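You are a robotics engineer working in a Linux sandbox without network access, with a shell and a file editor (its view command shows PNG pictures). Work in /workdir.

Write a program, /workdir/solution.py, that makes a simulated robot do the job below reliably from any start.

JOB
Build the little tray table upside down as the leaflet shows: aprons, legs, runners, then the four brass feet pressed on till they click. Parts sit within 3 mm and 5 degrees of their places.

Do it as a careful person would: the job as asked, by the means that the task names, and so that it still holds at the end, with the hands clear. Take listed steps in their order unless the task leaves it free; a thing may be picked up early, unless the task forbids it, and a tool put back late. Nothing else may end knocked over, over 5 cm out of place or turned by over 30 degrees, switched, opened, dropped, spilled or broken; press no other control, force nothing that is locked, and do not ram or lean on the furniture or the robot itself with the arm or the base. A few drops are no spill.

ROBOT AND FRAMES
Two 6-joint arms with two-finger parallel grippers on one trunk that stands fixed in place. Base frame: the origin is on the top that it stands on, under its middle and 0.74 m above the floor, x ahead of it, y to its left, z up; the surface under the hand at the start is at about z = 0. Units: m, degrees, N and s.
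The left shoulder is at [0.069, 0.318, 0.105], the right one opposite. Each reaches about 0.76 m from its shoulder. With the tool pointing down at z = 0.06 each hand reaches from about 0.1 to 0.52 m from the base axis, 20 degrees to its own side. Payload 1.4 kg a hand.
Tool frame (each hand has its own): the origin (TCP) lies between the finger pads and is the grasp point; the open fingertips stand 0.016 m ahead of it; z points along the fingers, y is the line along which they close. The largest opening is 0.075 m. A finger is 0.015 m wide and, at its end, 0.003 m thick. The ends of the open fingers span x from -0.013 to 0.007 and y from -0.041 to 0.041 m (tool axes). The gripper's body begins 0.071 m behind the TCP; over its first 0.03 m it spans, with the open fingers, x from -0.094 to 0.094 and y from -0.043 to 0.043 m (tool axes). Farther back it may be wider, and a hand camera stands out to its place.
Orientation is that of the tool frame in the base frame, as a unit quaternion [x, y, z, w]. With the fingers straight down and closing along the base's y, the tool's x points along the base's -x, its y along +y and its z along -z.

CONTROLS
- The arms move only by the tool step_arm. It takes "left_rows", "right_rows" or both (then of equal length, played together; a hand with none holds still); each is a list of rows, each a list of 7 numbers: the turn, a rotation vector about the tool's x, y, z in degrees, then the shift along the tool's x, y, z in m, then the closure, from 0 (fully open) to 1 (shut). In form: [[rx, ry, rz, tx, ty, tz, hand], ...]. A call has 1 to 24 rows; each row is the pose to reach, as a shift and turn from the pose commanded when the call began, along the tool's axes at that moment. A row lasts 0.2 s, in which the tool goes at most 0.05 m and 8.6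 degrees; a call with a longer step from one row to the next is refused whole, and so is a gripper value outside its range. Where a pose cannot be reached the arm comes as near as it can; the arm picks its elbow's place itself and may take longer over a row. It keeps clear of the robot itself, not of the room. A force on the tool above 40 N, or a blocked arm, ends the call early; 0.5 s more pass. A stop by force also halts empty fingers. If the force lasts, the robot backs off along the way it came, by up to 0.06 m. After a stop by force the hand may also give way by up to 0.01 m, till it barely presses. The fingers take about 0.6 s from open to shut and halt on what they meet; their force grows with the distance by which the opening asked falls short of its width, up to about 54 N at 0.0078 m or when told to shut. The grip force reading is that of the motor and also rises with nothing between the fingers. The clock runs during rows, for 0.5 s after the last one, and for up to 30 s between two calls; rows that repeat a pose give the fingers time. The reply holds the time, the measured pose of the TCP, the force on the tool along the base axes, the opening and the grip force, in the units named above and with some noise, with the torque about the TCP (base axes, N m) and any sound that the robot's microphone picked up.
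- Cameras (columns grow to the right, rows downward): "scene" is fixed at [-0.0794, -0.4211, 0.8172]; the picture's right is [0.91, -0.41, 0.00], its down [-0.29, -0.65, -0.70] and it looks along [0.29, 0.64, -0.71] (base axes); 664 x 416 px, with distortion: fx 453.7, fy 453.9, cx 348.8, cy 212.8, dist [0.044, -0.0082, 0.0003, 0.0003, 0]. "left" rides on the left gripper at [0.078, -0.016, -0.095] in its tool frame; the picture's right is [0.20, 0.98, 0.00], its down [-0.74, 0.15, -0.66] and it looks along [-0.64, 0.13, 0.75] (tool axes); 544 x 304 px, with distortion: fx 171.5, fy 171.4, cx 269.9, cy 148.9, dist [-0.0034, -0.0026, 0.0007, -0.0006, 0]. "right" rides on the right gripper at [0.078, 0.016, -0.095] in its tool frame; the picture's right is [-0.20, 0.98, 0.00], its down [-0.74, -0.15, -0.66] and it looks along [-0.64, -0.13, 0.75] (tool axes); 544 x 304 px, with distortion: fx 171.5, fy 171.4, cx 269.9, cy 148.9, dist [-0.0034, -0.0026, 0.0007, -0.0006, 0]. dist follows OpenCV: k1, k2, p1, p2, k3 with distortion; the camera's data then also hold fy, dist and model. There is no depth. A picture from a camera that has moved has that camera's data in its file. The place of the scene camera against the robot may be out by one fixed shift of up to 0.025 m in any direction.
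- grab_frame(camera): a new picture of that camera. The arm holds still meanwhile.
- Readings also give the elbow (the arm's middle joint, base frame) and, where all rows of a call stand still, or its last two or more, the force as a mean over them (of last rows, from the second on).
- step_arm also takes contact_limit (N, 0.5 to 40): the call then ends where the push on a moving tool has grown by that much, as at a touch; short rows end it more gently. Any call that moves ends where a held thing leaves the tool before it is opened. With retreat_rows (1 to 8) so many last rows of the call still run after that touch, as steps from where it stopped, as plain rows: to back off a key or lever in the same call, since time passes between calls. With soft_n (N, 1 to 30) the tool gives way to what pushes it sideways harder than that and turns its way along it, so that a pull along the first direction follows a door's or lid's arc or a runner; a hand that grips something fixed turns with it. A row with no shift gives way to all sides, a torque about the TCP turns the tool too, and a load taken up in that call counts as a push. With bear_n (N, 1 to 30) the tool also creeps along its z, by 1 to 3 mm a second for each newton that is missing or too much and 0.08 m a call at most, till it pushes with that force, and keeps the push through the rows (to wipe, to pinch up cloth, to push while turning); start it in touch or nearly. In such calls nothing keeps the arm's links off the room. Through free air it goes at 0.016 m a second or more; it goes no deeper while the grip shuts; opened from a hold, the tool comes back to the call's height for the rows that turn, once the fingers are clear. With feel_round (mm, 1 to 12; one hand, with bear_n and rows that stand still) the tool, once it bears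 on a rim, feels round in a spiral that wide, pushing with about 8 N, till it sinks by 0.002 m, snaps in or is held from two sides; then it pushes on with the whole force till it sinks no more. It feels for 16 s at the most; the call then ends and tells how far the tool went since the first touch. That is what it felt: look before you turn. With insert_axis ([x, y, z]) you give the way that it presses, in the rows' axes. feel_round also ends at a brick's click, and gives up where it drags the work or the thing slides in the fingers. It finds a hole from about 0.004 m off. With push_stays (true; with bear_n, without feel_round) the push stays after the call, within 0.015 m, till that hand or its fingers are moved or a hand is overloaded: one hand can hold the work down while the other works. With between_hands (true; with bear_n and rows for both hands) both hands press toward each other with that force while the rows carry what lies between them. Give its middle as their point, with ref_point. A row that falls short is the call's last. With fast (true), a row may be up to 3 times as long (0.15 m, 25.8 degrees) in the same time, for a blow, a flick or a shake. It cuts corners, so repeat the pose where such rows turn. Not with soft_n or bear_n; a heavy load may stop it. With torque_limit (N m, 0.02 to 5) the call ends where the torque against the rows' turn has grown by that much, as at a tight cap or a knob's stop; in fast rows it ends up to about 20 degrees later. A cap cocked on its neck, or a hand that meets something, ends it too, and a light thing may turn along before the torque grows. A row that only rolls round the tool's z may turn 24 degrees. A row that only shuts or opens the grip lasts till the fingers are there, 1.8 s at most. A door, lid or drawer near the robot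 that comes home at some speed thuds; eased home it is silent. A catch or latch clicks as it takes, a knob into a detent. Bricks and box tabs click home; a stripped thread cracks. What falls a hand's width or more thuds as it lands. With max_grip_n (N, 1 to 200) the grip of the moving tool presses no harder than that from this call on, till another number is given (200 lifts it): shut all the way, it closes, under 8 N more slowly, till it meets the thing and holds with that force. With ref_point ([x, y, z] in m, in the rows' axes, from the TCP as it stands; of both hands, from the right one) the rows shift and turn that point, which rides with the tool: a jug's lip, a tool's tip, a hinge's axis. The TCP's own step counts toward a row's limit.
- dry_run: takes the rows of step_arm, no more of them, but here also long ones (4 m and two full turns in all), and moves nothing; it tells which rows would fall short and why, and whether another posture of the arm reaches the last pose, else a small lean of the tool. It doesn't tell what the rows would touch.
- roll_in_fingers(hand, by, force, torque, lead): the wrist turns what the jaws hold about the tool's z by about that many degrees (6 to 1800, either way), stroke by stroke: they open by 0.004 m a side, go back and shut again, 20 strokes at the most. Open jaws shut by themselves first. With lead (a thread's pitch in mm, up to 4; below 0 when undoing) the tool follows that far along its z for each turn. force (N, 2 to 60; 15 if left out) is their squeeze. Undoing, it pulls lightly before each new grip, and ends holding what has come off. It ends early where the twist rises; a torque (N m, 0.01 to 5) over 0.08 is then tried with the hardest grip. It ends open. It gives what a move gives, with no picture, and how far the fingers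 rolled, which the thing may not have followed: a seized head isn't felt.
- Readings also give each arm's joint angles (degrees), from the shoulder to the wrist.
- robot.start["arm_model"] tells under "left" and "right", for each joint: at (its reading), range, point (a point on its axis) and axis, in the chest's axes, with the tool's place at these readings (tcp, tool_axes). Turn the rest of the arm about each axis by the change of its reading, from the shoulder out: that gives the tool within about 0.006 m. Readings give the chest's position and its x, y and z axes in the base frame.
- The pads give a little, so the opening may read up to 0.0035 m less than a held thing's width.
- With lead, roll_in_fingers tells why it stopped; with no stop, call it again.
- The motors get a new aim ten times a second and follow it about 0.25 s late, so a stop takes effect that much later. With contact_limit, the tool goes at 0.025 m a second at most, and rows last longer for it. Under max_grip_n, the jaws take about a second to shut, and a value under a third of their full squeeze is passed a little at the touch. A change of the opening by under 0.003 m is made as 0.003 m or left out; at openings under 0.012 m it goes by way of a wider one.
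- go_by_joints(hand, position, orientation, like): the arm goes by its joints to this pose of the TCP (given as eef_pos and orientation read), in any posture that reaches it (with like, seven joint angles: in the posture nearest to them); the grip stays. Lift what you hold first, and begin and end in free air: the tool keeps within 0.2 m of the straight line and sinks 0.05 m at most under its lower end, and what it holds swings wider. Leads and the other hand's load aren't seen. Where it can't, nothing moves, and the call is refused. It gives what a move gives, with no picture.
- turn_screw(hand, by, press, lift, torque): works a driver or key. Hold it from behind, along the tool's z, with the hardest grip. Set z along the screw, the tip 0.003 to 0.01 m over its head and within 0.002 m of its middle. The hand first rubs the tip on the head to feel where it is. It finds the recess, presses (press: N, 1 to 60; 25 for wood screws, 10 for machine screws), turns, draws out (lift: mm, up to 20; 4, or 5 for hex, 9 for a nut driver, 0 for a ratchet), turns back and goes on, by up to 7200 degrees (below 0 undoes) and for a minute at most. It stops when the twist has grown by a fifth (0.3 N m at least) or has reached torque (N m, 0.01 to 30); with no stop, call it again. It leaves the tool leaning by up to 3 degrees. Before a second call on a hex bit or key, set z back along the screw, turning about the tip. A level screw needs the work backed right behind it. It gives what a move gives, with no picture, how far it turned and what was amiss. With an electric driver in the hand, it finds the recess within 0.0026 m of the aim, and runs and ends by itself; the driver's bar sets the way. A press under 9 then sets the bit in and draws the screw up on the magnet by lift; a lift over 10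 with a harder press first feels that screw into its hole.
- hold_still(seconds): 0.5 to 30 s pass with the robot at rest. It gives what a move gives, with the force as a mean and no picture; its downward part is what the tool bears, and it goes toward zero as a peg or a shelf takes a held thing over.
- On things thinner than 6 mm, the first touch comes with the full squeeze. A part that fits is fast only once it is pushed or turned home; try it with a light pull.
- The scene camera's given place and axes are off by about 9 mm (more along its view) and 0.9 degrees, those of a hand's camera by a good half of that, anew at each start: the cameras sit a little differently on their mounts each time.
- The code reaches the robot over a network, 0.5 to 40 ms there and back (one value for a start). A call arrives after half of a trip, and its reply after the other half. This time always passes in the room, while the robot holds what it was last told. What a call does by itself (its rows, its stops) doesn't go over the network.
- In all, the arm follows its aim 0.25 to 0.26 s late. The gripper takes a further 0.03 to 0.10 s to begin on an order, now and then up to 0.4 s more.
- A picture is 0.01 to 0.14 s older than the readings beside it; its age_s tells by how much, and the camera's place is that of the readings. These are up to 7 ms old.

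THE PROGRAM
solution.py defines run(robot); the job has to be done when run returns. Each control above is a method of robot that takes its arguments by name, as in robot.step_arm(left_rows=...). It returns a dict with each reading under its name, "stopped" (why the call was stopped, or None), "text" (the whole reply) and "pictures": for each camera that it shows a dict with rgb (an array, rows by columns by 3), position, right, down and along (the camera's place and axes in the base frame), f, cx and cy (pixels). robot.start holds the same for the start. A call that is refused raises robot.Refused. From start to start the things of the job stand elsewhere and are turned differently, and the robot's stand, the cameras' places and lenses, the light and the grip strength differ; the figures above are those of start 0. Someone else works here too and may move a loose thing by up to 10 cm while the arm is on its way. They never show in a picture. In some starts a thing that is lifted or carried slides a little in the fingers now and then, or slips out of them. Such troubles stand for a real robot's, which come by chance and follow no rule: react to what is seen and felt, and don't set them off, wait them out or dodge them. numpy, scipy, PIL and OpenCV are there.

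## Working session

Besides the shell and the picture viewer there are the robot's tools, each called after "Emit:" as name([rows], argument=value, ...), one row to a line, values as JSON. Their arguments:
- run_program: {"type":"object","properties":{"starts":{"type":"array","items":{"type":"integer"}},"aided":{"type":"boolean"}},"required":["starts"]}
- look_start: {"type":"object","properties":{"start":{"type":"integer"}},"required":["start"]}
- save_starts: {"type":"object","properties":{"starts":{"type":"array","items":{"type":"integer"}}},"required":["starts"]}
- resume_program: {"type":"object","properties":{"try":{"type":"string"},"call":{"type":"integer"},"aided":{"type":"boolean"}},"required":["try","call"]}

Start 0 reads:
clock: 0.0
left_eef_pos: [0.1895, 0.6255, 0.1109]
left_orientation: [-0.001, 1.0, 0.004, 0.003]
left_ft_force: [0.0, 0.2, -0.1]
left_ft_torque: [0.01, -0.01, -0.01]
left_width: 0.075
left_finger_force: 0.1
left_joint angles: [-62.0, 20.9, 0.0, 83.0, 75.5, 89.9, -61.9]
left_elbow: [0.114, 0.4011, 0.3522]
right_eef_pos: [0.3971, -0.2965, 0.1177]
right_orientation: [-0.002, 1.0, 0.003, -0.019]
right_ft_force: [-0.3, -0.1, 0.2]
right_ft_torque: [-0.01, -0.01, 0.03]
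right_width: 0.075
right_finger_force: 0.1
right_joint angles: [0.4, 26.6, 0.0, 73.6, 81.9, 89.7, 0.3]
right_elbow: [0.198, -0.2991, 0.341]
chest position: [-0.0, 0.0001, 0.1051]
chest axes: [[1.0, 0.0, 0.0], [0.0, 1.0, 0.0], [0.0, 0.0, 1.0]]
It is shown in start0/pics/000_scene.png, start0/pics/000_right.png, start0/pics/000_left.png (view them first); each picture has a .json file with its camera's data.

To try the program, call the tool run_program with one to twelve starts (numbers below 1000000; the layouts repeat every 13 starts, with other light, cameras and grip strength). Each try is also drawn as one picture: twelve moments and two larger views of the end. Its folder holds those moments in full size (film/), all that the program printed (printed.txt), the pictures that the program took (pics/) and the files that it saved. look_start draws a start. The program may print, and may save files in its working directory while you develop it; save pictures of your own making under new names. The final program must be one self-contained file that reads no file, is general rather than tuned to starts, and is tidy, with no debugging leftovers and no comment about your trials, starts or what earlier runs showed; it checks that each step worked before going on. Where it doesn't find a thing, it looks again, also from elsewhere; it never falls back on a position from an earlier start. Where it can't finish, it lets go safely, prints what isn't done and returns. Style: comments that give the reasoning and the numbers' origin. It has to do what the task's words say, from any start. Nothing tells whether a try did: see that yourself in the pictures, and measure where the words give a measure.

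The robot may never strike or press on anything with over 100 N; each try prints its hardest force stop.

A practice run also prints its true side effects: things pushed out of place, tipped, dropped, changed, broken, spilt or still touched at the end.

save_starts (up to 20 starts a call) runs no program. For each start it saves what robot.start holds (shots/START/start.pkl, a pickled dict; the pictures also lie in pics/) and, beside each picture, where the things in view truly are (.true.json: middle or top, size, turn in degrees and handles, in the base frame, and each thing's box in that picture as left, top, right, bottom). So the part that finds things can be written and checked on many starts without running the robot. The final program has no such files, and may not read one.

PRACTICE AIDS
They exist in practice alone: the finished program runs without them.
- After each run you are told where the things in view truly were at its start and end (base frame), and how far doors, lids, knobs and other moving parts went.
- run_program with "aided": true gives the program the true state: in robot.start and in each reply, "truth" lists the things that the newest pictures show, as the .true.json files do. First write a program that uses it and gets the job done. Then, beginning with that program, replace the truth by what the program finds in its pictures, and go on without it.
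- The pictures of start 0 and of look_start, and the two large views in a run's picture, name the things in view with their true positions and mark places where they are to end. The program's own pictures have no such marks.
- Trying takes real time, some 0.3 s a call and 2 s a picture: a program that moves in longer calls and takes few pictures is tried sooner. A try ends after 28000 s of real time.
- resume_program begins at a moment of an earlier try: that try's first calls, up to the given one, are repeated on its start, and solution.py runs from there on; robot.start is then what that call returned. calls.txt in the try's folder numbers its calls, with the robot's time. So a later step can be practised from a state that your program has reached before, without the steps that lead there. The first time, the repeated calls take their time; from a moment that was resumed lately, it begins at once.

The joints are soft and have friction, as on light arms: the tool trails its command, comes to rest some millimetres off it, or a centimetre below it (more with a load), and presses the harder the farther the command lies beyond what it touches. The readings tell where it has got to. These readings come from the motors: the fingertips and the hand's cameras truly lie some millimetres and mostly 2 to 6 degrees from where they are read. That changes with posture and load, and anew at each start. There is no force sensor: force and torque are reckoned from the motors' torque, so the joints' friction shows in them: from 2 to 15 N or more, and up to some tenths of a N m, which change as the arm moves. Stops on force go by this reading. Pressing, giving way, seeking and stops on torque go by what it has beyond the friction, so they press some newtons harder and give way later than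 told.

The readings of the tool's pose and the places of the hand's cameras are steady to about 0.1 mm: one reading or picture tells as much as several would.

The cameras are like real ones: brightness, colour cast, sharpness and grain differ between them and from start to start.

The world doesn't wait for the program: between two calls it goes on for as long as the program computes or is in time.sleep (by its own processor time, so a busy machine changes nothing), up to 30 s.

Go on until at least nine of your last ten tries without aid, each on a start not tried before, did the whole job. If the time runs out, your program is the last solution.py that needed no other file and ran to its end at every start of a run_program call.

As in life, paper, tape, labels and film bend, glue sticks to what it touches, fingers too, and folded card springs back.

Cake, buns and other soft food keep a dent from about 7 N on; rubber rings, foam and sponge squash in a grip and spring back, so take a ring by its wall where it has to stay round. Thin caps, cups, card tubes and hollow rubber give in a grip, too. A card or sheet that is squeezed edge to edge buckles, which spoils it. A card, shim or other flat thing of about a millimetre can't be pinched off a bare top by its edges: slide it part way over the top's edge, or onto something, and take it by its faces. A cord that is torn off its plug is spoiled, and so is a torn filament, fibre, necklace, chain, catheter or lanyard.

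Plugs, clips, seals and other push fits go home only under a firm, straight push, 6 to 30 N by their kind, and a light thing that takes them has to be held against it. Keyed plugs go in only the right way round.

```bash
cd /workdir; ls -laR . | head -50; cat start0/pics/*.json; nproc; free -g; python3 -c "import numpy, scipy, cv2; print(numpy.__version__, scipy.__version__, cv2.__version__)"
```

```text
.:
total 16
drwxr-xr-x  4 agent agent 4096 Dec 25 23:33 .
drwxr-xr-x 22 root  root  4096 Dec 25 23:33 ..
drwxr-xr-x  2 agent agent 4096 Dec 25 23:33 pics
drwxr-xr-x  3 agent agent 4096 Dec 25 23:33 start0

./pics:
total 8
drwxr-xr-x 2 agent agent 4096 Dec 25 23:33 .
drwxr-xr-x 4 agent agent 4096 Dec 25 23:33 ..

./start0:
total 12
drwxr-xr-x 3 agent agent 4096 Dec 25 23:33 .
drwxr-xr-x 4 agent agent 4096 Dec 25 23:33 ..
drwxr-xr-x 2 agent agent 4096 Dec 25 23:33 pics

./start0/pics:
total 948
drwxr-xr-x 2 agent agent   4096 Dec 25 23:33 .
drwxr-xr-x 3 agent agent   4096 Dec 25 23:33 ..
-rw-r--r-- 1 agent agent    276 Jan  1  1970 000_left.json
-rw-r--r-- 1 agent agent 233750 Jan  1  1970 000_left.png
-rw-r--r-- 1 agent agent    278 Jan  1  1970 000_right.json
-rw-r--r-- 1 agent agent 258999 Jan  1  1970 000_right.png
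-rw-r--r-- 1 agent agent    276 Jan  1  1970 000_scene.json
-rw-r--r-- 1 agent agent 450373 Jan  1  1970 000_scene.png
{"position": [0.1108, 0.6087, 0.205], "right": [-0.2045, 0.9788, 0.0077], "down": [0.7336, 0.148, 0.6634], "along": [0.6482, 0.1412, -0.7483], "f": 171.5, "cx": 269.9, "cy": 148.9, "fy": 171.4, "dist": [-0.0034, -0.0026, 0.0007, -0.0006, 0], "model": "radial", "age_s": 0.092}{"position": [0.323, -0.2806, 0.2165], "right": [0.1999, 0.9798, -0.0019], "down": [0.7625, -0.1543, 0.6283], "along": [0.6154, -0.127, -0.778], "f": 171.5, "cx": 269.9, "cy": 148.9, "fy": 171.4, "dist": [-0.0034, -0.0026, 0.0007, -0.0006, 0], "model": "radial", "age_s": 0.103}{"position": [-0.0794, -0.4211, 0.8172], "right": [0.9133, -0.4074, 0.0], "down": [-0.2904, -0.651, -0.7014], "along": [0.2857, 0.6405, -0.7128], "f": 453.7, "cx": 348.8, "cy": 212.8, "fy": 453.9, "dist": [0.044, -0.0082, 0.0003, 0.0003, 0], "model": "radial", "age_s": 0.103}2
               total        used        free      shared  buff/cache   available
Mem:               3           0           3           0           0           3
Swap:              0           0           0
2.3.5 1.16.1 4.12.0
```

View /workdir/start0/pics/000_scene.png

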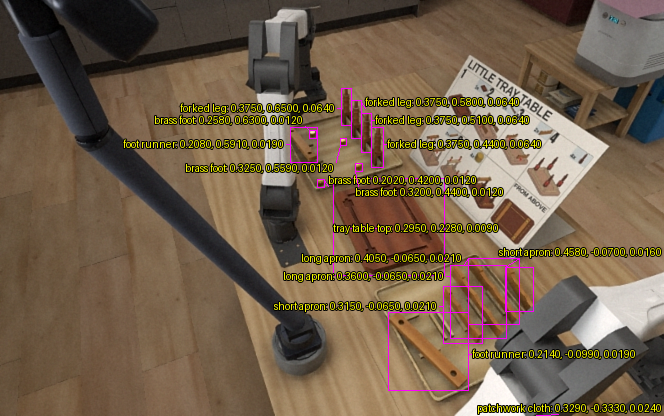

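View /workdir/start0/pics/000_right.png

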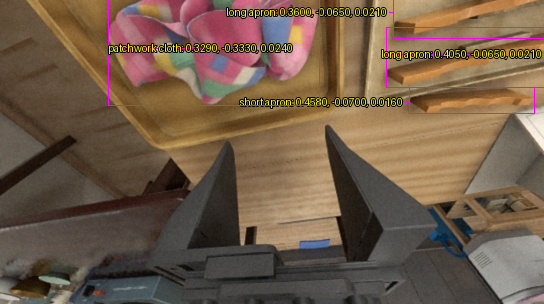

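View /workdir/start0/pics/000_left.png

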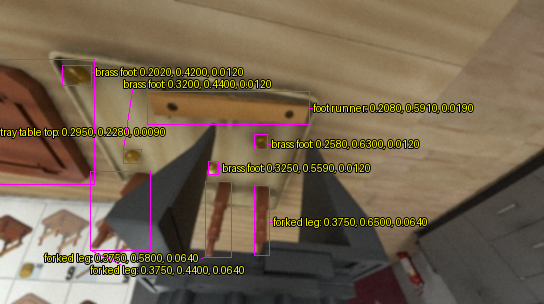

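Emit:
save_starts(starts=[0,1,2,3,4,5,6,7,8,9,10,11,12])

```text
shots/0: start.pkl, pics/000_scene.true.json, pics/000_right.true.json, pics/000_left.true.json
shots/1: start.pkl, pics/000_scene.true.json, pics/000_right.true.json, pics/000_left.true.json
shots/2: start.pkl, pics/000_scene.true.json, pics/000_right.true.json, pics/000_left.true.json
shots/3: start.pkl, pics/000_scene.true.json, pics/000_right.true.json, pics/000_left.true.json
shots/4: start.pkl, pics/000_scene.true.json, pics/000_right.true.json, pics/000_left.true.json
shots/5: start.pkl, pics/000_scene.true.json, pics/000_right.true.json, pics/000_left.true.json
shots/6: start.pkl, pics/000_scene.true.json, pics/000_right.true.json, pics/000_left.true.json
shots/7: start.pkl, pics/000_scene.true.json, pics/000_right.true.json, pics/000_left.true.json
shots/8: start.pkl, pics/000_scene.true.json, pics/000_right.true.json, pics/000_left.true.json
shots/9: start.pkl, pics/000_scene.true.json, pics/000_right.true.json, pics/000_left.true.json
shots/10: start.pkl, pics/000_scene.true.json, pics/000_right.true.json, pics/000_left.true.json
shots/11: start.pkl, pics/000_scene.true.json, pics/000_right.true.json, pics/000_left.true.json
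shots/12: start.pkl, pics/000_scene.true.json, pics/000_right.true.json, pics/000_left.true.json
```

```bash
cd /workdir; ls -R shots/0; python3 -c "
import json
d=json.load(open('shots/0/pics/000_scene.true.json'))
print(json.dumps(d)[:8000])
"; python3 -c "
import pickle
d=pickle.load(open('shots/0/start.pkl','rb'))
for k,v in d.items():
    if k!='pictures': print(k,':',v)
print(d['pictures']['scene'].keys())
"
```

```text
shots/0:
pics
start.pkl

shots/0/pics:
000_left.json
000_left.png
000_left.true.json
000_right.json
000_right.png
000_right.true.json
000_scene.json
000_scene.png
000_scene.true.json
{"time_s": 0.0, "things": [{"name": "tray table top", "centre": [0.295, 0.228, 0.009], "size": [0.26, 0.19, 0.018], "yaw": -95.0, "tilt": 0, "foot_top_z": [0.0, 0.018], "box": [333, 178, 444, 275]}, {"name": "long apron", "centre": [0.36, -0.065, 0.021], "size": [0.2, 0.008, 0.032], "yaw": -90.0, "tilt": 0, "foot_top_z": [0.005, 0.037], "box": [450, 265, 506, 338]}, {"name": "short apron", "centre": [0.458, -0.07, 0.016], "size": [0.116, 0.008, 0.032], "yaw": 81.0, "tilt": 0, "foot_top_z": [0.0, 0.032], "box": [505, 267, 533, 311]}, {"name": "foot runner", "centre": [0.208, 0.591, 0.019], "size": [0.176, 0.024, 0.012], "yaw": 93.0, "tilt": 5, "foot_top_z": [0.005, 0.033], "box": [290, 127, 317, 162]}, {"name": "long apron", "centre": [0.405, -0.065, 0.021], "size": [0.2, 0.008, 0.032], "yaw": -90.0, "tilt": 0, "foot_top_z": [0.005, 0.037], "box": [468, 258, 519, 324]}, {"name": "short apron", "centre": [0.315, -0.065, 0.021], "size": [0.116, 0.008, 0.032], "yaw": -90.0, "tilt": 0, "foot_top_z": [0.005, 0.037], "box": [443, 286, 482, 343]}, {"name": "foot runner", "centre": [0.214, -0.099, 0.019], "size": [0.176, 0.024, 0.012], "yaw": 106.0, "tilt": 0, "foot_top_z": [0.013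, 0.025], "box": [388, 312, 468, 390]}, {"name": "forked leg", "centre": [0.375, 0.65, 0.064], "size": [0.022, 0.022, 0.117], "yaw": -90.0, "tilt": 0, "foot_top_z": [0.005, 0.122], "box": [341, 88, 351, 125]}, {"name": "forked leg", "centre": [0.375, 0.58, 0.064], "size": [0.022, 0.022, 0.117], "yaw": -90.0, "tilt": 0, "foot_top_z": [0.005, 0.122], "box": [351, 100, 361, 138]}, {"name": "forked leg", "centre": [0.375, 0.51, 0.064], "size": [0.022, 0.022, 0.117], "yaw": -90.0, "tilt": 0, "foot_top_z": [0.005, 0.122], "box": [361, 113, 371, 152]}, {"name": "forked leg", "centre": [0.375, 0.44, 0.064], "size": [0.022, 0.022, 0.117], "yaw": -90.0, "tilt": 0, "foot_top_z": [0.005, 0.122], "box": [371, 127, 383, 167]}, {"name": "brass foot", "centre": [0.258, 0.63, 0.012], "size": [0.018, 0.018, 0.013], "yaw": -22.0, "tilt": 0, "foot_top_z": [0.005, 0.018], "box": [309, 130, 316, 138]}, {"name": "brass foot", "centre": [0.325, 0.559, 0.012], "size": [0.018, 0.018, 0.013], "yaw": 100.0, "tilt": 0, "foot_top_z": [0.005, 0.018], "box": [340, 138, 346, 145]}, {"name": "brass foot", "centre": [0.202, 0.42, 0.012], "size": [0.018, 0.018, 0.013], "yaw": 34.0, "tilt": 0, "foot_top_z": [0.005, 0.018], "box": [317, 179, 324, 187]}, {"name": "brass foot", "centre": [0.32, 0.44, 0.012], "size": [0.018, 0.018, 0.013], "yaw": -120.0, "tilt": 0, "foot_top_z": [0.005, 0.018], "box": [355, 163, 362, 171]}, {"name": "patchwork cloth", "centre": [0.329, -0.333, 0.024], "corners": [[0.346, -0.443, 0.02], [0.367, -0.258, 0.026], [0.301, -0.263, 0.034], [0.3, -0.449, 0.006]], "top_z": 0.07, "own_corners": [[0.332, -0.345, 0.006], [0.3, -0.449, 0.006], [0.359, -0.296, 0.031], [0.298, -0.28, 0.014]], "lies_open": 0.15, "box": [528, 416, 588, 431]}]}
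stopped : None
text : clock: 0.0
left_eef_pos: [0.1895, 0.6255, 0.1109]
left_orientation: [-0.001, 1.0, 0.004, 0.003]
left_ft_force: [0.0, 0.2, -0.1]
left_ft_torque: [0.01, -0.01, -0.01]
left_width: 0.075
left_finger_force: 0.1
left_joint angles: [-62.0, 20.9, 0.0, 83.0, 75.5, 89.9, -61.9]
left_elbow: [0.114, 0.4011, 0.3522]
right_eef_pos: [0.3971, -0.2965, 0.1177]
right_orientation: [-0.002, 1.0, 0.003, -0.019]
right_ft_force: [-0.3, -0.1, 0.2]
right_ft_torque: [-0.01, -0.01, 0.03]
right_width: 0.075
right_finger_force: 0.1
right_joint angles: [0.4, 26.6, 0.0, 73.6, 81.9, 89.7, 0.3]
right_elbow: [0.198, -0.2991, 0.341]
chest position: [-0.0, 0.0001, 0.1051]
chest axes: [[1.0, 0.0, 0.0], [0.0, 1.0, 0.0], [0.0, 0.0, 1.0]]
clock : 0.0
left_eef_pos : [0.1895, 0.6255, 0.1109]
left_orientation : [-0.001, 1.0, 0.004, 0.003]
left_ft_force : [0.0, 0.2, -0.1]
left_ft_torque : [0.01, -0.01, -0.01]
left_width : 0.075
left_finger_force : 0.1
left_joint angles : [-62.0, 20.9, 0.0, 83.0, 75.5, 89.9, -61.9]
left_elbow : [0.114, 0.4011, 0.3522]
right_eef_pos : [0.3971, -0.2965, 0.1177]
right_orientation : [-0.002, 1.0, 0.003, -0.019]
right_ft_force : [-0.3, -0.1, 0.2]
right_ft_torque : [-0.01, -0.01, 0.03]
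right_width : 0.075
right_finger_force : 0.1
right_joint angles : [0.4, 26.6, 0.0, 73.6, 81.9, 89.7, 0.3]
right_elbow : [0.198, -0.2991, 0.341]
chest position : [-0.0, 0.0001, 0.1051]
chest axes : [[1.0, 0.0, 0.0], [0.0, 1.0, 0.0], [0.0, 0.0, 1.0]]
arm_model : {'left': {'at': [-62.01, 20.87, 0.0, 82.96, 75.55, 89.9, -61.91], 'range': [[-148.0, 173.0], [-88.0, 118.0], [0.0, 0.0], [2.0, 175.0], [-88.0, 88.0], [2.0, 178.0], [-118.0, 118.0]], 'point': [[0.06, 0.3, -0.0409], [0.0694, 0.3176, 0.0], [0.0694, 0.3176, 0.0], [0.1136, 0.4007, 0.2467], [0.2319, 0.6234, 0.2464], [0.2508, 0.659, 0.1728], [0.2325, 0.6244, 0.1371]], 'axis': [[0.0, 0.0, -1.0], [-0.883, 0.4694, 0.0], [0.0, 0.0, 0.0], [-0.883, 0.4694, 0.0], [-0.883, 0.4694, 0.0], [0.4693, 0.883, 0.0108], [-0.0067, -0.0087, 0.9999]], 'slides': [False, False, False, False, False, False, False], 'tcp': [0.1894, 0.6255, 0.0058], 'tool_axes': [[-1.0, -0.0017, -0.0067], [-0.0018, 1.0, 0.0087], [0.0067, 0.0087, -0.9999]]}, 'right': {'at': [0.43, 26.62, 0.0, 73.65, 81.85, 89.69, 0.25], 'range': [[-148.0, 173.0], [-88.0, 118.0], [0.0, 0.0], [2.0, 175.0], [-88.0, 88.0], [2.0, 178.0], [-118.0, 118.0]], 'point': [[0.06, -0.3, -0.0409], [0.08, -0.2998, 0.0], [0.08, -0.2998, 0.0], [0.1983, -0.2989, 0.2361], [0.45, -0.2971, 0.2514], [0.4868, -0.2968, 0.176], [0.446, -0.2969, 0.1422]], 'axis': [[0.0, 0.0, 1.0], [-0.0075, 1.0, 0.0], [0.0, 0.0, 0.0], [-0.0075, 1.0, 0.0], [-0.0075, 1.0, 0.0], [-0.9993, -0.0075, 0.037], [-0.037, 0.0052, -0.9993]], 'slides': [False, False, False, False, False, False, False], 'tcp': [0.3972, -0.2964, 0.0129], 'tool_axes': [[-0.9993, -0.003, 0.037], [-0.0028, 1.0, 0.0053], [-0.037, 0.0052, -0.9993]]}}
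dict_keys(['position', 'right', 'down', 'along', 'f', 'cx', 'cy', 'fy', 'dist', 'model', 'age_s', 'rgb'])
```

```bash
cd /workdir; cat > /tmp/mont.py <<'E'
import pickle,numpy as np,cv2
ims=[]
for s in range(13):
    d=pickle.load(open(f'shots/{s}/start.pkl','rb'))
    im=d['pictures']['scene']['rgb'].copy()
    cv2.putText(im,str(s),(5,25),0,1,(255,255,0),2)
    print(s,im.shape,d['pictures']['scene']['position'],d['pictures']['scene']['along'],d['pictures']['scene']['f'],d['left_eef_pos'],d['right_eef_pos'], d['pictures']['left']['rgb'].shape, d['pictures']['left']['f'])
    ims.append(cv2.resize(im,(664,416)))
cv2.imwrite('pics/m1.png',np.vstack([np.hstack(ims[0:2]),np.hstack(ims[2:4]),np.hstack(ims[4:6])])[:,:,::-1])
cv2.imwrite('pics/m2.png',np.vstack([np.hstack(ims[6:8]),np.hstack(ims[8:10]),np.hstack(ims[10:12])])[:,:,::-1])
d=pickle.load(open(f'shots/0/start.pkl','rb'))
im=d['pictures']['scene']['rgb']
cv2.imwrite('pics/z0.png',cv2.resize(im[40:400,270:630],None,fx=3.5,fy=3.5,interpolation=cv2.INTER_CUBIC)[:,:,::-1])
E
python3 /tmp/mont.py
python3 - <<'E'
import json
for s in range(13):
    d=json.load(open(f'/workdir/shots/{s}/pics/000_scene.true.json'))
    print('--',s)
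    for t in d['things']:
        print('  ',t['name'],t['centre'],t.get('size'),t.get('yaw'),t.get('tilt'),t.get('foot_top_z'))
E
```

```text
0 (416, 664, 3) [-0.0794 -0.4211  0.8172] [ 0.2857  0.6405 -0.7128] 453.7 [0.1895, 0.6255, 0.1109] [0.3971, -0.2965, 0.1177] (304, 544, 3) 171.5
1 (416, 664, 3) [-0.1211 -0.3444  0.8724] [ 0.42    0.4723 -0.7749] 474.0 [0.1874, 0.6261, 0.1096] [0.3984, -0.2968, 0.1168] (304, 544, 3) 171.5
2 (416, 664, 3) [-0.2854  0.3484  0.7813] [ 0.484  -0.5443 -0.6852] 571.3 [0.3964, 0.2972, 0.1035] [0.1862, -0.5288, 0.1171] (304, 544, 3) 171.5
3 (416, 664, 3) [-0.1522 -0.4268  0.7932] [ 0.3483  0.6559 -0.6697] 495.1 [0.1881, 0.6271, 0.1149] [0.3974, -0.2964, 0.1184] (304, 544, 3) 171.5
4 (416, 664, 3) [-0.1452  0.3515  0.8935] [ 0.4166 -0.4696 -0.7784] 571.3 [0.3979, 0.2971, 0.1068] [0.3969, -0.2969, 0.1188] (304, 544, 3) 171.5
5 (416, 664, 3) [-0.1804 -0.4472  0.745 ] [ 0.4647  0.6236 -0.6286] 560.9 [0.1869, 0.6251, 0.1047] [0.3976, -0.2966, 0.1182] (304, 544, 3) 171.5
6 (416, 664, 3) [-0.5234  0.8198  0.611 ] [ 0.5719 -0.731  -0.3722] 571.3 [0.3985, 0.2965, 0.1114] [0.3978, -0.297, 0.1168] (304, 544, 3) 171.5
7 (416, 664, 3) [-0.2538 -0.3966  0.7285] [ 0.5557  0.5125 -0.6547] 477.3 [0.1886, 0.622, 0.1117] [0.3978, -0.2968, 0.1182] (304, 544, 3) 171.5
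8 (416, 664, 3) [-0.2278 -0.3402  0.8356] [ 0.5126  0.4778 -0.7134] 482.7 [0.1883, 0.6289, 0.1028] [0.3979, -0.2963, 0.1202] (304, 544, 3) 171.5
9 (416, 664, 3) [-0.0728  1.0033  0.6788] [ 0.257  -0.7248 -0.6392] 455.8 [0.3965, 0.2971, 0.1098] [0.3974, -0.2966, 0.118] (304, 544, 3) 171.5
10 (416, 664, 3) [-0.1637 -0.7235  1.0291] [ 0.3266  0.6482 -0.6878] 571.3 [0.1877, 0.6264, 0.1105] [0.3974, -0.2971, 0.1181] (304, 544, 3) 171.5
11 (416, 664, 3) [-0.2403 -0.418   0.7498] [ 0.4495  0.6561 -0.6062] 565.1 [0.1874, 0.6282, 0.1103] [0.3968, -0.2968, 0.1186] (304, 544, 3) 171.5
12 (416, 664, 3) [-0.2104 -0.3731  0.8189] [ 0.4509  0.5929 -0.6672] 552.4 [0.1877, 0.6286, 0.1084] [0.3975, -0.2964, 0.1181] (304, 544, 3) 171.5
-- 0
   tray table top [0.295, 0.228, 0.009] [0.26, 0.19, 0.018] -95.0 0 [0.0, 0.018]
   long apron [0.36, -0.065, 0.021] [0.2, 0.008, 0.032] -90.0 0 [0.005, 0.037]
   short apron [0.458, -0.07, 0.016] [0.116, 0.008, 0.032] 81.0 0 [0.0, 0.032]
   foot runner [0.208, 0.591, 0.019] [0.176, 0.024, 0.012] 93.0 5 [0.005, 0.033]
   long apron [0.405, -0.065, 0.021] [0.2, 0.008, 0.032] -90.0 0 [0.005, 0.037]
   short apron [0.315, -0.065, 0.021] [0.116, 0.008, 0.032] -90.0 0 [0.005, 0.037]
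   foot runner [0.214, -0.099, 0.019] [0.176, 0.024, 0.012] 106.0 0 [0.013, 0.025]
   forked leg [0.375, 0.65, 0.064] [0.022, 0.022, 0.117] -90.0 0 [0.005, 0.122]
   forked leg [0.375, 0.58, 0.064] [0.022, 0.022, 0.117] -90.0 0 [0.005, 0.122]
   forked leg [0.375, 0.51, 0.064] [0.022, 0.022, 0.117] -90.0 0 [0.005, 0.122]
   forked leg [0.375, 0.44, 0.064] [0.022, 0.022, 0.117] -90.0 0 [0.005, 0.122]
   brass foot [0.258, 0.63, 0.012] [0.018, 0.018, 0.013] -22.0 0 [0.005, 0.018]
   brass foot [0.325, 0.559, 0.012] [0.018, 0.018, 0.013] 100.0 0 [0.005, 0.018]
   brass foot [0.202, 0.42, 0.012] [0.018, 0.018, 0.013] 34.0 0 [0.005, 0.018]
   brass foot [0.32, 0.44, 0.012] [0.018, 0.018, 0.013] -120.0 0 [0.005, 0.018]
   patchwork cloth [0.329, -0.333, 0.024] None None None None
-- 1
   tray table top [0.297, 0.127, 0.009] [0.26, 0.19, 0.018] -95.0 0 [0.0, 0.018]
   long apron [0.367, -0.171, 0.021] [0.2, 0.008, 0.032] -93.0 0 [0.005, 0.037]
   short apron [0.277, -0.166, 0.021] [0.116, 0.008, 0.032] -93.0 0 [0.005, 0.037]
   foot runner [0.268, 0.491, 0.011] [0.176, 0.024, 0.012] -89.0 0 [0.005, 0.017]
   long apron [0.412, -0.174, 0.021] [0.2, 0.008, 0.032] -93.0 0 [0.005, 0.037]
   short apron [0.322, -0.168, 0.021] [0.116, 0.008, 0.032] -93.0 0 [0.005, 0.037]
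   foot runner [0.196, -0.12, 0.019] [0.176, 0.024, 0.012] 81.0 0 [0.013, 0.025]
   forked leg [0.375, 0.55, 0.064] [0.022, 0.022, 0.117] -90.0 0 [0.005, 0.122]
   forked leg [0.375, 0.48, 0.064] [0.022, 0.022, 0.117] -90.0 0 [0.005, 0.122]
   forked leg [0.375, 0.41, 0.064] [0.022, 0.022, 0.117] -90.0 0 [0.005, 0.122]
   forked leg [0.375, 0.34, 0.064] [0.022, 0.022, 0.117] -90.0 0 [0.005, 0.122]
   brass foot [0.301, 0.608, 0.007] [0.018, 0.018, 0.013] 86.0 0 [0.0, 0.013]
   brass foot [0.165, 0.39, 0.007] [0.018, 0.018, 0.013] -131.0 0 [0.0, 0.013]
   brass foot [0.34, 0.448, 0.012] [0.018, 0.018, 0.013] -93.0 0 [0.005, 0.018]
   brass foot [0.452, 0.425, 0.007] [0.018, 0.018, 0.013] -15.0 0 [0.0, 0.013]
   patchwork cloth [0.329, -0.433, 0.024] None None None None
-- 2
   tray table top [0.315, -0.204, 0.009] [0.26, 0.19, 0.018] -12.0 0 [0.0, 0.018]
   long apron [0.36, -0.465, 0.021] [0.2, 0.008, 0.032] -90.0 0 [0.005, 0.037]
   short apron [0.27, -0.465, 0.021] [0.116, 0.008, 0.032] -90.0 0 [0.005, 0.037]
   foot runner [0.163, 0.016, 0.017] [0.176, 0.024, 0.012] 54.0 10 [0.0, 0.034]
   long apron [0.405, -0.465, 0.021] [0.2, 0.008, 0.032] -90.0 0 [0.005, 0.037]
   short apron [0.475, -0.461, 0.016] [0.116, 0.008, 0.032] -89.0 0 [0.0, 0.032]
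   foot runner [0.163, -0.474, 0.017] [0.176, 0.024, 0.012] 157.0 7 [0.0, 0.034]
   forked leg [0.367, 0.251, 0.064] [0.022, 0.022, 0.117] -90.0 0 [0.005, 0.122]
   forked leg [0.367, 0.181, 0.064] [0.022, 0.022, 0.117] -90.0 0 [0.005, 0.122]
   forked leg [0.368, 0.111, 0.064] [0.022, 0.022, 0.117] -90.0 0 [0.005, 0.122]
   forked leg [0.368, 0.041, 0.064] [0.022, 0.022, 0.117] -90.0 0 [0.005, 0.122]
   brass foot [0.404, 0.245, 0.012] [0.018, 0.018, 0.013] 163.0 0 [0.005, 0.018]
   brass foot [0.328, 0.093, 0.012] [0.018, 0.018, 0.013] -5.0 0 [0.005, 0.018]
   brass foot [0.313, 0.19, 0.012] [0.018, 0.018, 0.013] -62.0 0 [0.005, 0.018]
   brass foot [0.464, 0.066, 0.007] [0.018, 0.018, 0.013] 39.0 0 [0.0, 0.013]
   apron tray [0.31, -0.465, 0.008] [0.25, 0.26, 0.015] -90.0 0 [0.0, 0.015]
-- 3
   tray table top [0.289, 0.239, 0.009] [0.26, 0.19, 0.018] -88.0 0 [0.0, 0.018]
   long apron [0.341, -0.046, 0.021] [0.2, 0.008, 0.032] -87.0 0 [0.005, 0.037]
   short apron [0.27, -0.065, 0.021] [0.116, 0.008, 0.032] -90.0 0 [0.005, 0.037]
   foot runner [0.176, 0.455, 0.019] [0.176, 0.024, 0.012] -27.0 9 [0.0, 0.037]
   long apron [0.45, -0.009, 0.016] [0.2, 0.008, 0.032] -86.0 0 [0.0, 0.032]
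   short apron [0.315, -0.065, 0.021] [0.116, 0.008, 0.032] -90.0 0 [0.005, 0.037]
   foot runner [0.22, -0.065, 0.019] [0.176, 0.024, 0.012] -90.0 0 [0.013, 0.025]
   forked leg [0.375, 0.65, 0.064] [0.022, 0.022, 0.117] -90.0 0 [0.005, 0.122]
   forked leg [0.375, 0.58, 0.064] [0.022, 0.022, 0.117] -90.0 0 [0.005, 0.122]
   forked leg [0.375, 0.51, 0.064] [0.022, 0.022, 0.117] -90.0 0 [0.005, 0.122]
   forked leg [0.375, 0.44, 0.064] [0.022, 0.022, 0.117] -90.0 0 [0.005, 0.122]
   brass foot [0.24, 0.707, 0.007] [0.018, 0.018, 0.013] -87.0 0 [0.0, 0.013]
   brass foot [0.332, 0.563, 0.012] [0.018, 0.018, 0.013] 179.0 0 [0.005, 0.018]
   brass foot [0.306, 0.473, 0.012] [0.018, 0.018, 0.013] 19.0 0 [0.005, 0.018]
   patchwork cloth [0.329, -0.333, 0.024] None None None None
   flat bamboo basket [0.305, -0.345, 0.018] [0.24, 0.24, 0.035] -90.0 0 [0.0, 0.035]
-- 4
   tray table top [0.276, -0.179, 0.009] [0.26, 0.19, 0.018] -157.0 0 [0.0, 0.018]
   long apron [0.36, -0.465, 0.021] [0.2, 0.008, 0.032] -90.0 0 [0.005, 0.037]
   short apron [0.27, -0.465, 0.021] [0.116, 0.008, 0.032] -90.0 0 [0.005, 0.037]
   foot runner [0.218, 0.079, 0.019] [0.176, 0.024, 0.012] -105.0 0 [0.013, 0.025]
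   long apron [0.405, -0.465, 0.021] [0.2, 0.008, 0.032] -90.0 0 [0.005, 0.037]
   short apron [0.456, -0.373, 0.016] [0.116, 0.008, 0.032] 90.0 0 [0.0, 0.032]
   foot runner [0.196, -0.493, 0.019] [0.176, 0.024, 0.012] -120.0 0 [0.013, 0.025]
   forked leg [0.382, 0.252, 0.064] [0.022, 0.022, 0.117] -91.0 0 [0.005, 0.122]
   forked leg [0.381, 0.182, 0.064] [0.022, 0.022, 0.117] -91.0 0 [0.005, 0.122]
   forked leg [0.38, 0.112, 0.064] [0.022, 0.022, 0.117] -91.0 0 [0.005, 0.122]
   forked leg [0.38, 0.042, 0.064] [0.022, 0.022, 0.117] -91.0 0 [0.005, 0.122]
   brass foot [0.456, 0.295, 0.007] [0.018, 0.018, 0.013] -76.0 0 [0.0, 0.013]
   brass foot [0.31, 0.155, 0.012] [0.018, 0.018, 0.013] -157.0 0 [0.005, 0.018]
   brass foot [0.329, 0.086, 0.012] [0.018, 0.018, 0.013] -148.0 0 [0.005, 0.018]
   brass foot [0.277, 0.114, 0.012] [0.018, 0.018, 0.013] 24.0 0 [0.005, 0.018]
   leg tray [0.316, 0.147, 0.012] [0.29, 0.26, 0.023] -91.0 0 [0.0, 0.023]
-- 5
   tray table top [0.295, 0.13, 0.009] [0.26, 0.19, 0.018] -90.0 0 [0.0, 0.018]
   long apron [0.36, -0.165, 0.021] [0.2, 0.008, 0.032] -90.0 0 [0.005, 0.037]
   short apron [0.27, -0.165, 0.021] [0.116, 0.008, 0.032] -90.0 0 [0.005, 0.037]
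   foot runner [0.222, 0.423, 0.017] [0.176, 0.024, 0.012] 3.0 4 [0.005, 0.028]
   long apron [0.405, -0.165, 0.021] [0.2, 0.008, 0.032] -90.0 0 [0.005, 0.037]
   short apron [0.315, -0.165, 0.021] [0.116, 0.008, 0.032] -90.0 0 [0.005, 0.037]
   foot runner [0.171, -0.036, 0.018] [0.176, 0.024, 0.012] 170.0 26 [0.0, 0.035]
   forked leg [0.375, 0.55, 0.064] [0.022, 0.022, 0.117] -90.0 0 [0.005, 0.122]
   forked leg [0.375, 0.48, 0.064] [0.022, 0.022, 0.117] -90.0 0 [0.005, 0.122]
   forked leg [0.375, 0.41, 0.064] [0.022, 0.022, 0.117] -90.0 0 [0.005, 0.122]
   forked leg [0.375, 0.34, 0.064] [0.022, 0.022, 0.117] -90.0 0 [0.005, 0.122]
   brass foot [0.474, 0.447, 0.007] [0.018, 0.018, 0.013] 92.0 0 [0.0, 0.013]
   brass foot [0.28, 0.363, 0.012] [0.018, 0.018, 0.013] 137.0 0 [0.005, 0.018]
   brass foot [0.469, 0.374, 0.007] [0.018, 0.018, 0.013] -176.0 0 [0.0, 0.013]
   patchwork cloth [0.329, -0.433, 0.024] None None None None
   apron tray [0.31, -0.165, 0.008] [0.25, 0.26, 0.015] -90.0 0 [0.0, 0.015]
-- 6
   tray table top [0.26, -0.239, 0.009] [0.26, 0.19, 0.018] -179.0 0 [0.0, 0.018]
   long apron [0.313, -0.526, 0.021] [0.2, 0.008, 0.032] -88.0 0 [0.005, 0.037]
   foot runner [0.212, 0.095, 0.016] [0.176, 0.024, 0.012] 64.0 4 [0.005, 0.028]
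   long apron [0.358, -0.524, 0.021] [0.2, 0.008, 0.032] -88.0 0 [0.005, 0.037]
   short apron [0.268, -0.528, 0.021] [0.116, 0.008, 0.032] -88.0 0 [0.005, 0.037]
   foot runner [0.143, -0.517, 0.019] [0.176, 0.024, 0.012] -68.0 0 [0.013, 0.025]
   forked leg [0.325, 0.2, 0.064] [0.022, 0.022, 0.117] -90.0 0 [0.005, 0.122]
   forked leg [0.325, 0.06, 0.064] [0.022, 0.022, 0.117] -90.0 0 [0.005, 0.122]
   forked leg [0.325, -0.01, 0.064] [0.022, 0.022, 0.117] -90.0 0 [0.005, 0.122]
   brass foot [0.277, 0.215, 0.012] [0.018, 0.018, 0.013] -69.0 0 [0.005, 0.018]
   brass foot [0.119, 0.126, 0.007] [0.018, 0.018, 0.013] 20.0 0 [0.0, 0.013]
   brass foot [0.376, -0.017, 0.012] [0.018, 0.018, 0.013] 50.0 0 [0.005, 0.018]
   brass foot [0.384, -0.098, 0.007] [0.018, 0.018, 0.013] -165.0 0 [0.0, 0.013]
   tray table leaflet [0.554, -0.196, 0.133] [0.42, 0.193, 0.265] -91.0 0 [0.0, 0.265]
   leg tray [0.26, 0.095, 0.012] [0.29, 0.26, 0.023] -90.0 0 [0.0, 0.023]
   apron tray [0.263, -0.528, 0.008] [0.25, 0.26, 0.015] -88.0 0 [0.0, 0.015]
-- 7
   tray table top [0.294, 0.121, 0.009] [0.26, 0.19, 0.018] -88.0 0 [0.0, 0.018]
   long apron [0.36, -0.165, 0.021] [0.2, 0.008, 0.032] -90.0 0 [0.005, 0.037]
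   short apron [0.452, -0.008, 0.016] [0.116, 0.008, 0.032] -80.0 0 [0.0, 0.032]
   foot runner [0.208, 0.488, 0.019] [0.176, 0.024, 0.012] -113.0 0 [0.013, 0.025]
   long apron [0.405, -0.165, 0.021] [0.2, 0.008, 0.032] -90.0 0 [0.005, 0.037]
   short apron [0.315, -0.165, 0.021] [0.116, 0.008, 0.032] -90.0 0 [0.005, 0.037]
   foot runner [0.182, -0.212, 0.019] [0.176, 0.024, 0.012] -101.0 0 [0.013, 0.025]
   forked leg [0.365, 0.559, 0.064] [0.022, 0.022, 0.117] -88.0 0 [0.005, 0.122]
   forked leg [0.367, 0.489, 0.064] [0.022, 0.022, 0.117] -88.0 0 [0.005, 0.122]
   forked leg [0.37, 0.419, 0.064] [0.022, 0.022, 0.117] -88.0 0 [0.005, 0.122]
   forked leg [0.373, 0.349, 0.064] [0.022, 0.022, 0.117] -88.0 0 [0.005, 0.122]
   brass foot [0.439, 0.264, 0.007] [0.018, 0.018, 0.013] 120.0 0 [0.0, 0.013]
   brass foot [0.475, 0.439, 0.007] [0.018, 0.018, 0.013] 70.0 0 [0.0, 0.013]
   brass foot [0.318, 0.451, 0.012] [0.018, 0.018, 0.013] 118.0 0 [0.005, 0.018]
   patchwork cloth [0.329, -0.433, 0.024] None None None None
   apron tray [0.31, -0.165, 0.008] [0.25, 0.26, 0.015] -90.0 0 [0.0, 0.015]
-- 8
   tray table top [0.296, 0.25, 0.009] [0.26, 0.19, 0.018] -88.0 0 [0.0, 0.018]
   long apron [0.36, -0.065, 0.021] [0.2, 0.008, 0.032] -90.0 0 [0.005, 0.037]
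   short apron [0.293, -0.068, 0.021] [0.116, 0.008, 0.032] 90.0 0 [0.005, 0.037]
   foot runner [0.327, 0.592, 0.011] [0.176, 0.024, 0.012] 92.0 0 [0.005, 0.017]
   long apron [0.405, -0.065, 0.021] [0.2, 0.008, 0.032] -90.0 0 [0.005, 0.037]
   short apron [0.315, -0.065, 0.021] [0.116, 0.008, 0.032] -90.0 0 [0.005, 0.037]
   foot runner [0.173, -0.123, 0.018] [0.176, 0.024, 0.012] -49.0 10 [0.0, 0.036]
   forked leg [0.376, 0.655, 0.064] [0.022, 0.022, 0.117] -92.0 0 [0.005, 0.122]
   forked leg [0.373, 0.585, 0.064] [0.022, 0.022, 0.117] -92.0 0 [0.005, 0.122]
   forked leg [0.371, 0.515, 0.064] [0.022, 0.022, 0.117] -92.0 0 [0.005, 0.122]
   forked leg [0.368, 0.445, 0.064] [0.022, 0.022, 0.117] -92.0 0 [0.005, 0.122]
   brass foot [0.262, 0.649, 0.012] [0.018, 0.018, 0.013] -119.0 0 [0.005, 0.018]
   brass foot [0.41, 0.465, 0.012] [0.018, 0.018, 0.013] 25.0 0 [0.005, 0.018]
   brass foot [0.321, 0.445, 0.012] [0.018, 0.018, 0.013] 7.0 0 [0.005, 0.018]
   brass foot [0.226, 0.444, 0.012] [0.018, 0.018, 0.013] -133.0 0 [0.005, 0.018]
   patchwork cloth [0.329, -0.333, 0.024] None None None None
-- 9
   tray table top [0.245, 0.28, 0.009] [0.26, 0.19, 0.018] -90.0 0 [0.0, 0.018]
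   long apron [0.317, -0.025, 0.021] [0.2, 0.008, 0.032] -92.0 0 [0.005, 0.037]
   foot runner [0.121, 0.607, 0.019] [0.176, 0.024, 0.012] 166.0 0 [0.013, 0.025]
   long apron [0.362, -0.027, 0.021] [0.2, 0.008, 0.032] -92.0 0 [0.005, 0.037]
   short apron [0.272, -0.023, 0.021] [0.116, 0.008, 0.032] -92.0 0 [0.005, 0.037]
   foot runner [0.143, -0.07, 0.019] [0.176, 0.024, 0.012] 92.0 0 [0.013, 0.025]
   forked leg [0.31, 0.687, 0.064] [0.022, 0.022, 0.117] -88.0 0 [0.005, 0.122]
   forked leg [0.313, 0.617, 0.064] [0.022, 0.022, 0.117] -88.0 0 [0.005, 0.122]
   forked leg [0.316, 0.547, 0.064] [0.022, 0.022, 0.117] -88.0 0 [0.005, 0.122]
   forked leg [0.319, 0.477, 0.064] [0.022, 0.022, 0.117] -88.0 0 [0.005, 0.122]
   brass foot [0.194, 0.683, 0.012] [0.018, 0.018, 0.013] 127.0 0 [0.005, 0.018]
   brass foot [0.272, 0.561, 0.012] [0.018, 0.018, 0.013] 155.0 0 [0.005, 0.018]
   brass foot [0.276, 0.596, 0.012] [0.018, 0.018, 0.013] 174.0 0 [0.005, 0.018]
   brass foot [0.426, 0.534, 0.007] [0.018, 0.018, 0.013] 7.0 0 [0.0, 0.013]
   tray table leaflet [0.533, 0.223, 0.133] [0.42, 0.193, 0.265] -92.0 0 [0.0, 0.265]
   patchwork cloth [0.279, -0.283, 0.024] None None None None
-- 10
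   tray table top [0.294, 0.119, 0.009] [0.26, 0.19, 0.018] -89.0 0 [0.0, 0.018]
   long apron [0.367, -0.162, 0.021] [0.2, 0.008, 0.032] -90.0 0 [0.005, 0.037]
   short apron [0.298, -0.208, 0.021] [0.116, 0.008, 0.032] -88.0 0 [0.005, 0.037]
   foot runner [0.249, 0.456, 0.016] [0.176, 0.024, 0.012] -25.0 5 [0.005, 0.028]
   long apron [0.412, -0.162, 0.021] [0.2, 0.008, 0.032] -90.0 0 [0.005, 0.037]
   short apron [0.322, -0.162, 0.021] [0.116, 0.008, 0.032] -90.0 0 [0.005, 0.037]
   foot runner [0.2, -0.129, 0.019] [0.176, 0.024, 0.012] -121.0 0 [0.013, 0.025]
   forked leg [0.375, 0.55, 0.064] [0.022, 0.022, 0.117] -90.0 0 [0.005, 0.122]
   forked leg [0.375, 0.48, 0.064] [0.022, 0.022, 0.117] -90.0 0 [0.005, 0.122]
   forked leg [0.375, 0.41, 0.064] [0.022, 0.022, 0.117] -90.0 0 [0.005, 0.122]
   forked leg [0.375, 0.34, 0.064] [0.022, 0.022, 0.117] -90.0 0 [0.005, 0.122]
   brass foot [0.452, 0.6, 0.007] [0.018, 0.018, 0.013] 65.0 0 [0.0, 0.013]
   brass foot [0.418, 0.391, 0.012] [0.018, 0.018, 0.013] -107.0 0 [0.005, 0.018]
   brass foot [0.376, 0.29, 0.007] [0.018, 0.018, 0.013] -97.0 0 [0.0, 0.013]
   brass foot [0.172, 0.29, 0.007] [0.018, 0.018, 0.013] 60.0 0 [0.0, 0.013]
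   patchwork cloth [0.329, -0.433, 0.024] None None None None
-- 11
   tray table top [0.295, 0.23, 0.009] [0.26, 0.19, 0.018] -90.0 0 [0.0, 0.018]
   long apron [0.365, -0.048, 0.021] [0.2, 0.008, 0.032] -86.0 0 [0.005, 0.037]
   short apron [0.276, -0.054, 0.021] [0.116, 0.008, 0.032] -86.0 0 [0.005, 0.037]
   foot runner [0.162, 0.478, 0.017] [0.176, 0.024, 0.012] 19.0 7 [0.0, 0.034]
   long apron [0.41, -0.045, 0.021] [0.2, 0.008, 0.032] -86.0 0 [0.005, 0.037]
   short apron [0.321, -0.051, 0.021] [0.116, 0.008, 0.032] -86.0 0 [0.005, 0.037]
   foot runner [0.166, -0.016, 0.016] [0.176, 0.024, 0.012] 55.0 9 [0.0, 0.033]
   forked leg [0.375, 0.65, 0.064] [0.022, 0.022, 0.117] -90.0 0 [0.005, 0.122]
   forked leg [0.375, 0.58, 0.064] [0.022, 0.022, 0.117] -90.0 0 [0.005, 0.122]
   forked leg [0.375, 0.51, 0.064] [0.022, 0.022, 0.117] -90.0 0 [0.005, 0.122]
   forked leg [0.375, 0.44, 0.064] [0.022, 0.022, 0.117] -90.0 0 [0.005, 0.122]
   brass foot [0.271, 0.67, 0.012] [0.018, 0.018, 0.013] 62.0 0 [0.005, 0.018]
   brass foot [0.429, 0.355, 0.007] [0.018, 0.018, 0.013] 91.0 0 [0.0, 0.013]
   brass foot [0.261, 0.386, 0.007] [0.018, 0.018, 0.013] 42.0 0 [0.0, 0.013]
   brass foot [0.291, 0.538, 0.012] [0.018, 0.018, 0.013] -160.0 0 [0.005, 0.018]
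   patchwork cloth [0.329, -0.333, 0.024] None None None None
-- 12
   tray table top [0.295, 0.23, 0.009] [0.26, 0.19, 0.018] -90.0 0 [0.0, 0.018]
   long apron [0.361, -0.074, 0.021] [0.2, 0.008, 0.032] -87.0 0 [0.005, 0.037]
   short apron [0.271, -0.079, 0.021] [0.116, 0.008, 0.032] -87.0 0 [0.005, 0.037]
   foot runner [0.202, 0.423, 0.019] [0.176, 0.024, 0.012] 161.0 0 [0.013, 0.025]
   long apron [0.406, -0.072, 0.021] [0.2, 0.008, 0.032] -87.0 0 [0.005, 0.037]
   short apron [0.316, -0.077, 0.021] [0.116, 0.008, 0.032] -87.0 0 [0.005, 0.037]
   foot runner [0.175, -0.007, 0.019] [0.176, 0.024, 0.012] 135.0 11 [0.0, 0.037]
   forked leg [0.375, 0.65, 0.064] [0.022, 0.022, 0.117] -90.0 0 [0.005, 0.122]
   forked leg [0.375, 0.58, 0.064] [0.022, 0.022, 0.117] -90.0 0 [0.005, 0.122]
   forked leg [0.375, 0.51, 0.064] [0.022, 0.022, 0.117] -90.0 0 [0.005, 0.122]
   forked leg [0.375, 0.44, 0.064] [0.022, 0.022, 0.117] -90.0 0 [0.005, 0.122]
   brass foot [0.173, 0.707, 0.007] [0.018, 0.018, 0.013] -51.0 0 [0.0, 0.013]
   brass foot [0.462, 0.537, 0.007] [0.018, 0.018, 0.013] -81.0 0 [0.0, 0.013]
   brass foot [0.2, 0.536, 0.012] [0.018, 0.018, 0.013] -158.0 0 [0.005, 0.018]
   brass foot [0.331, 0.529, 0.012] [0.018, 0.018, 0.013] -19.0 0 [0.005, 0.018]
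   patchwork cloth [0.329, -0.333, 0.024] None None None None
```

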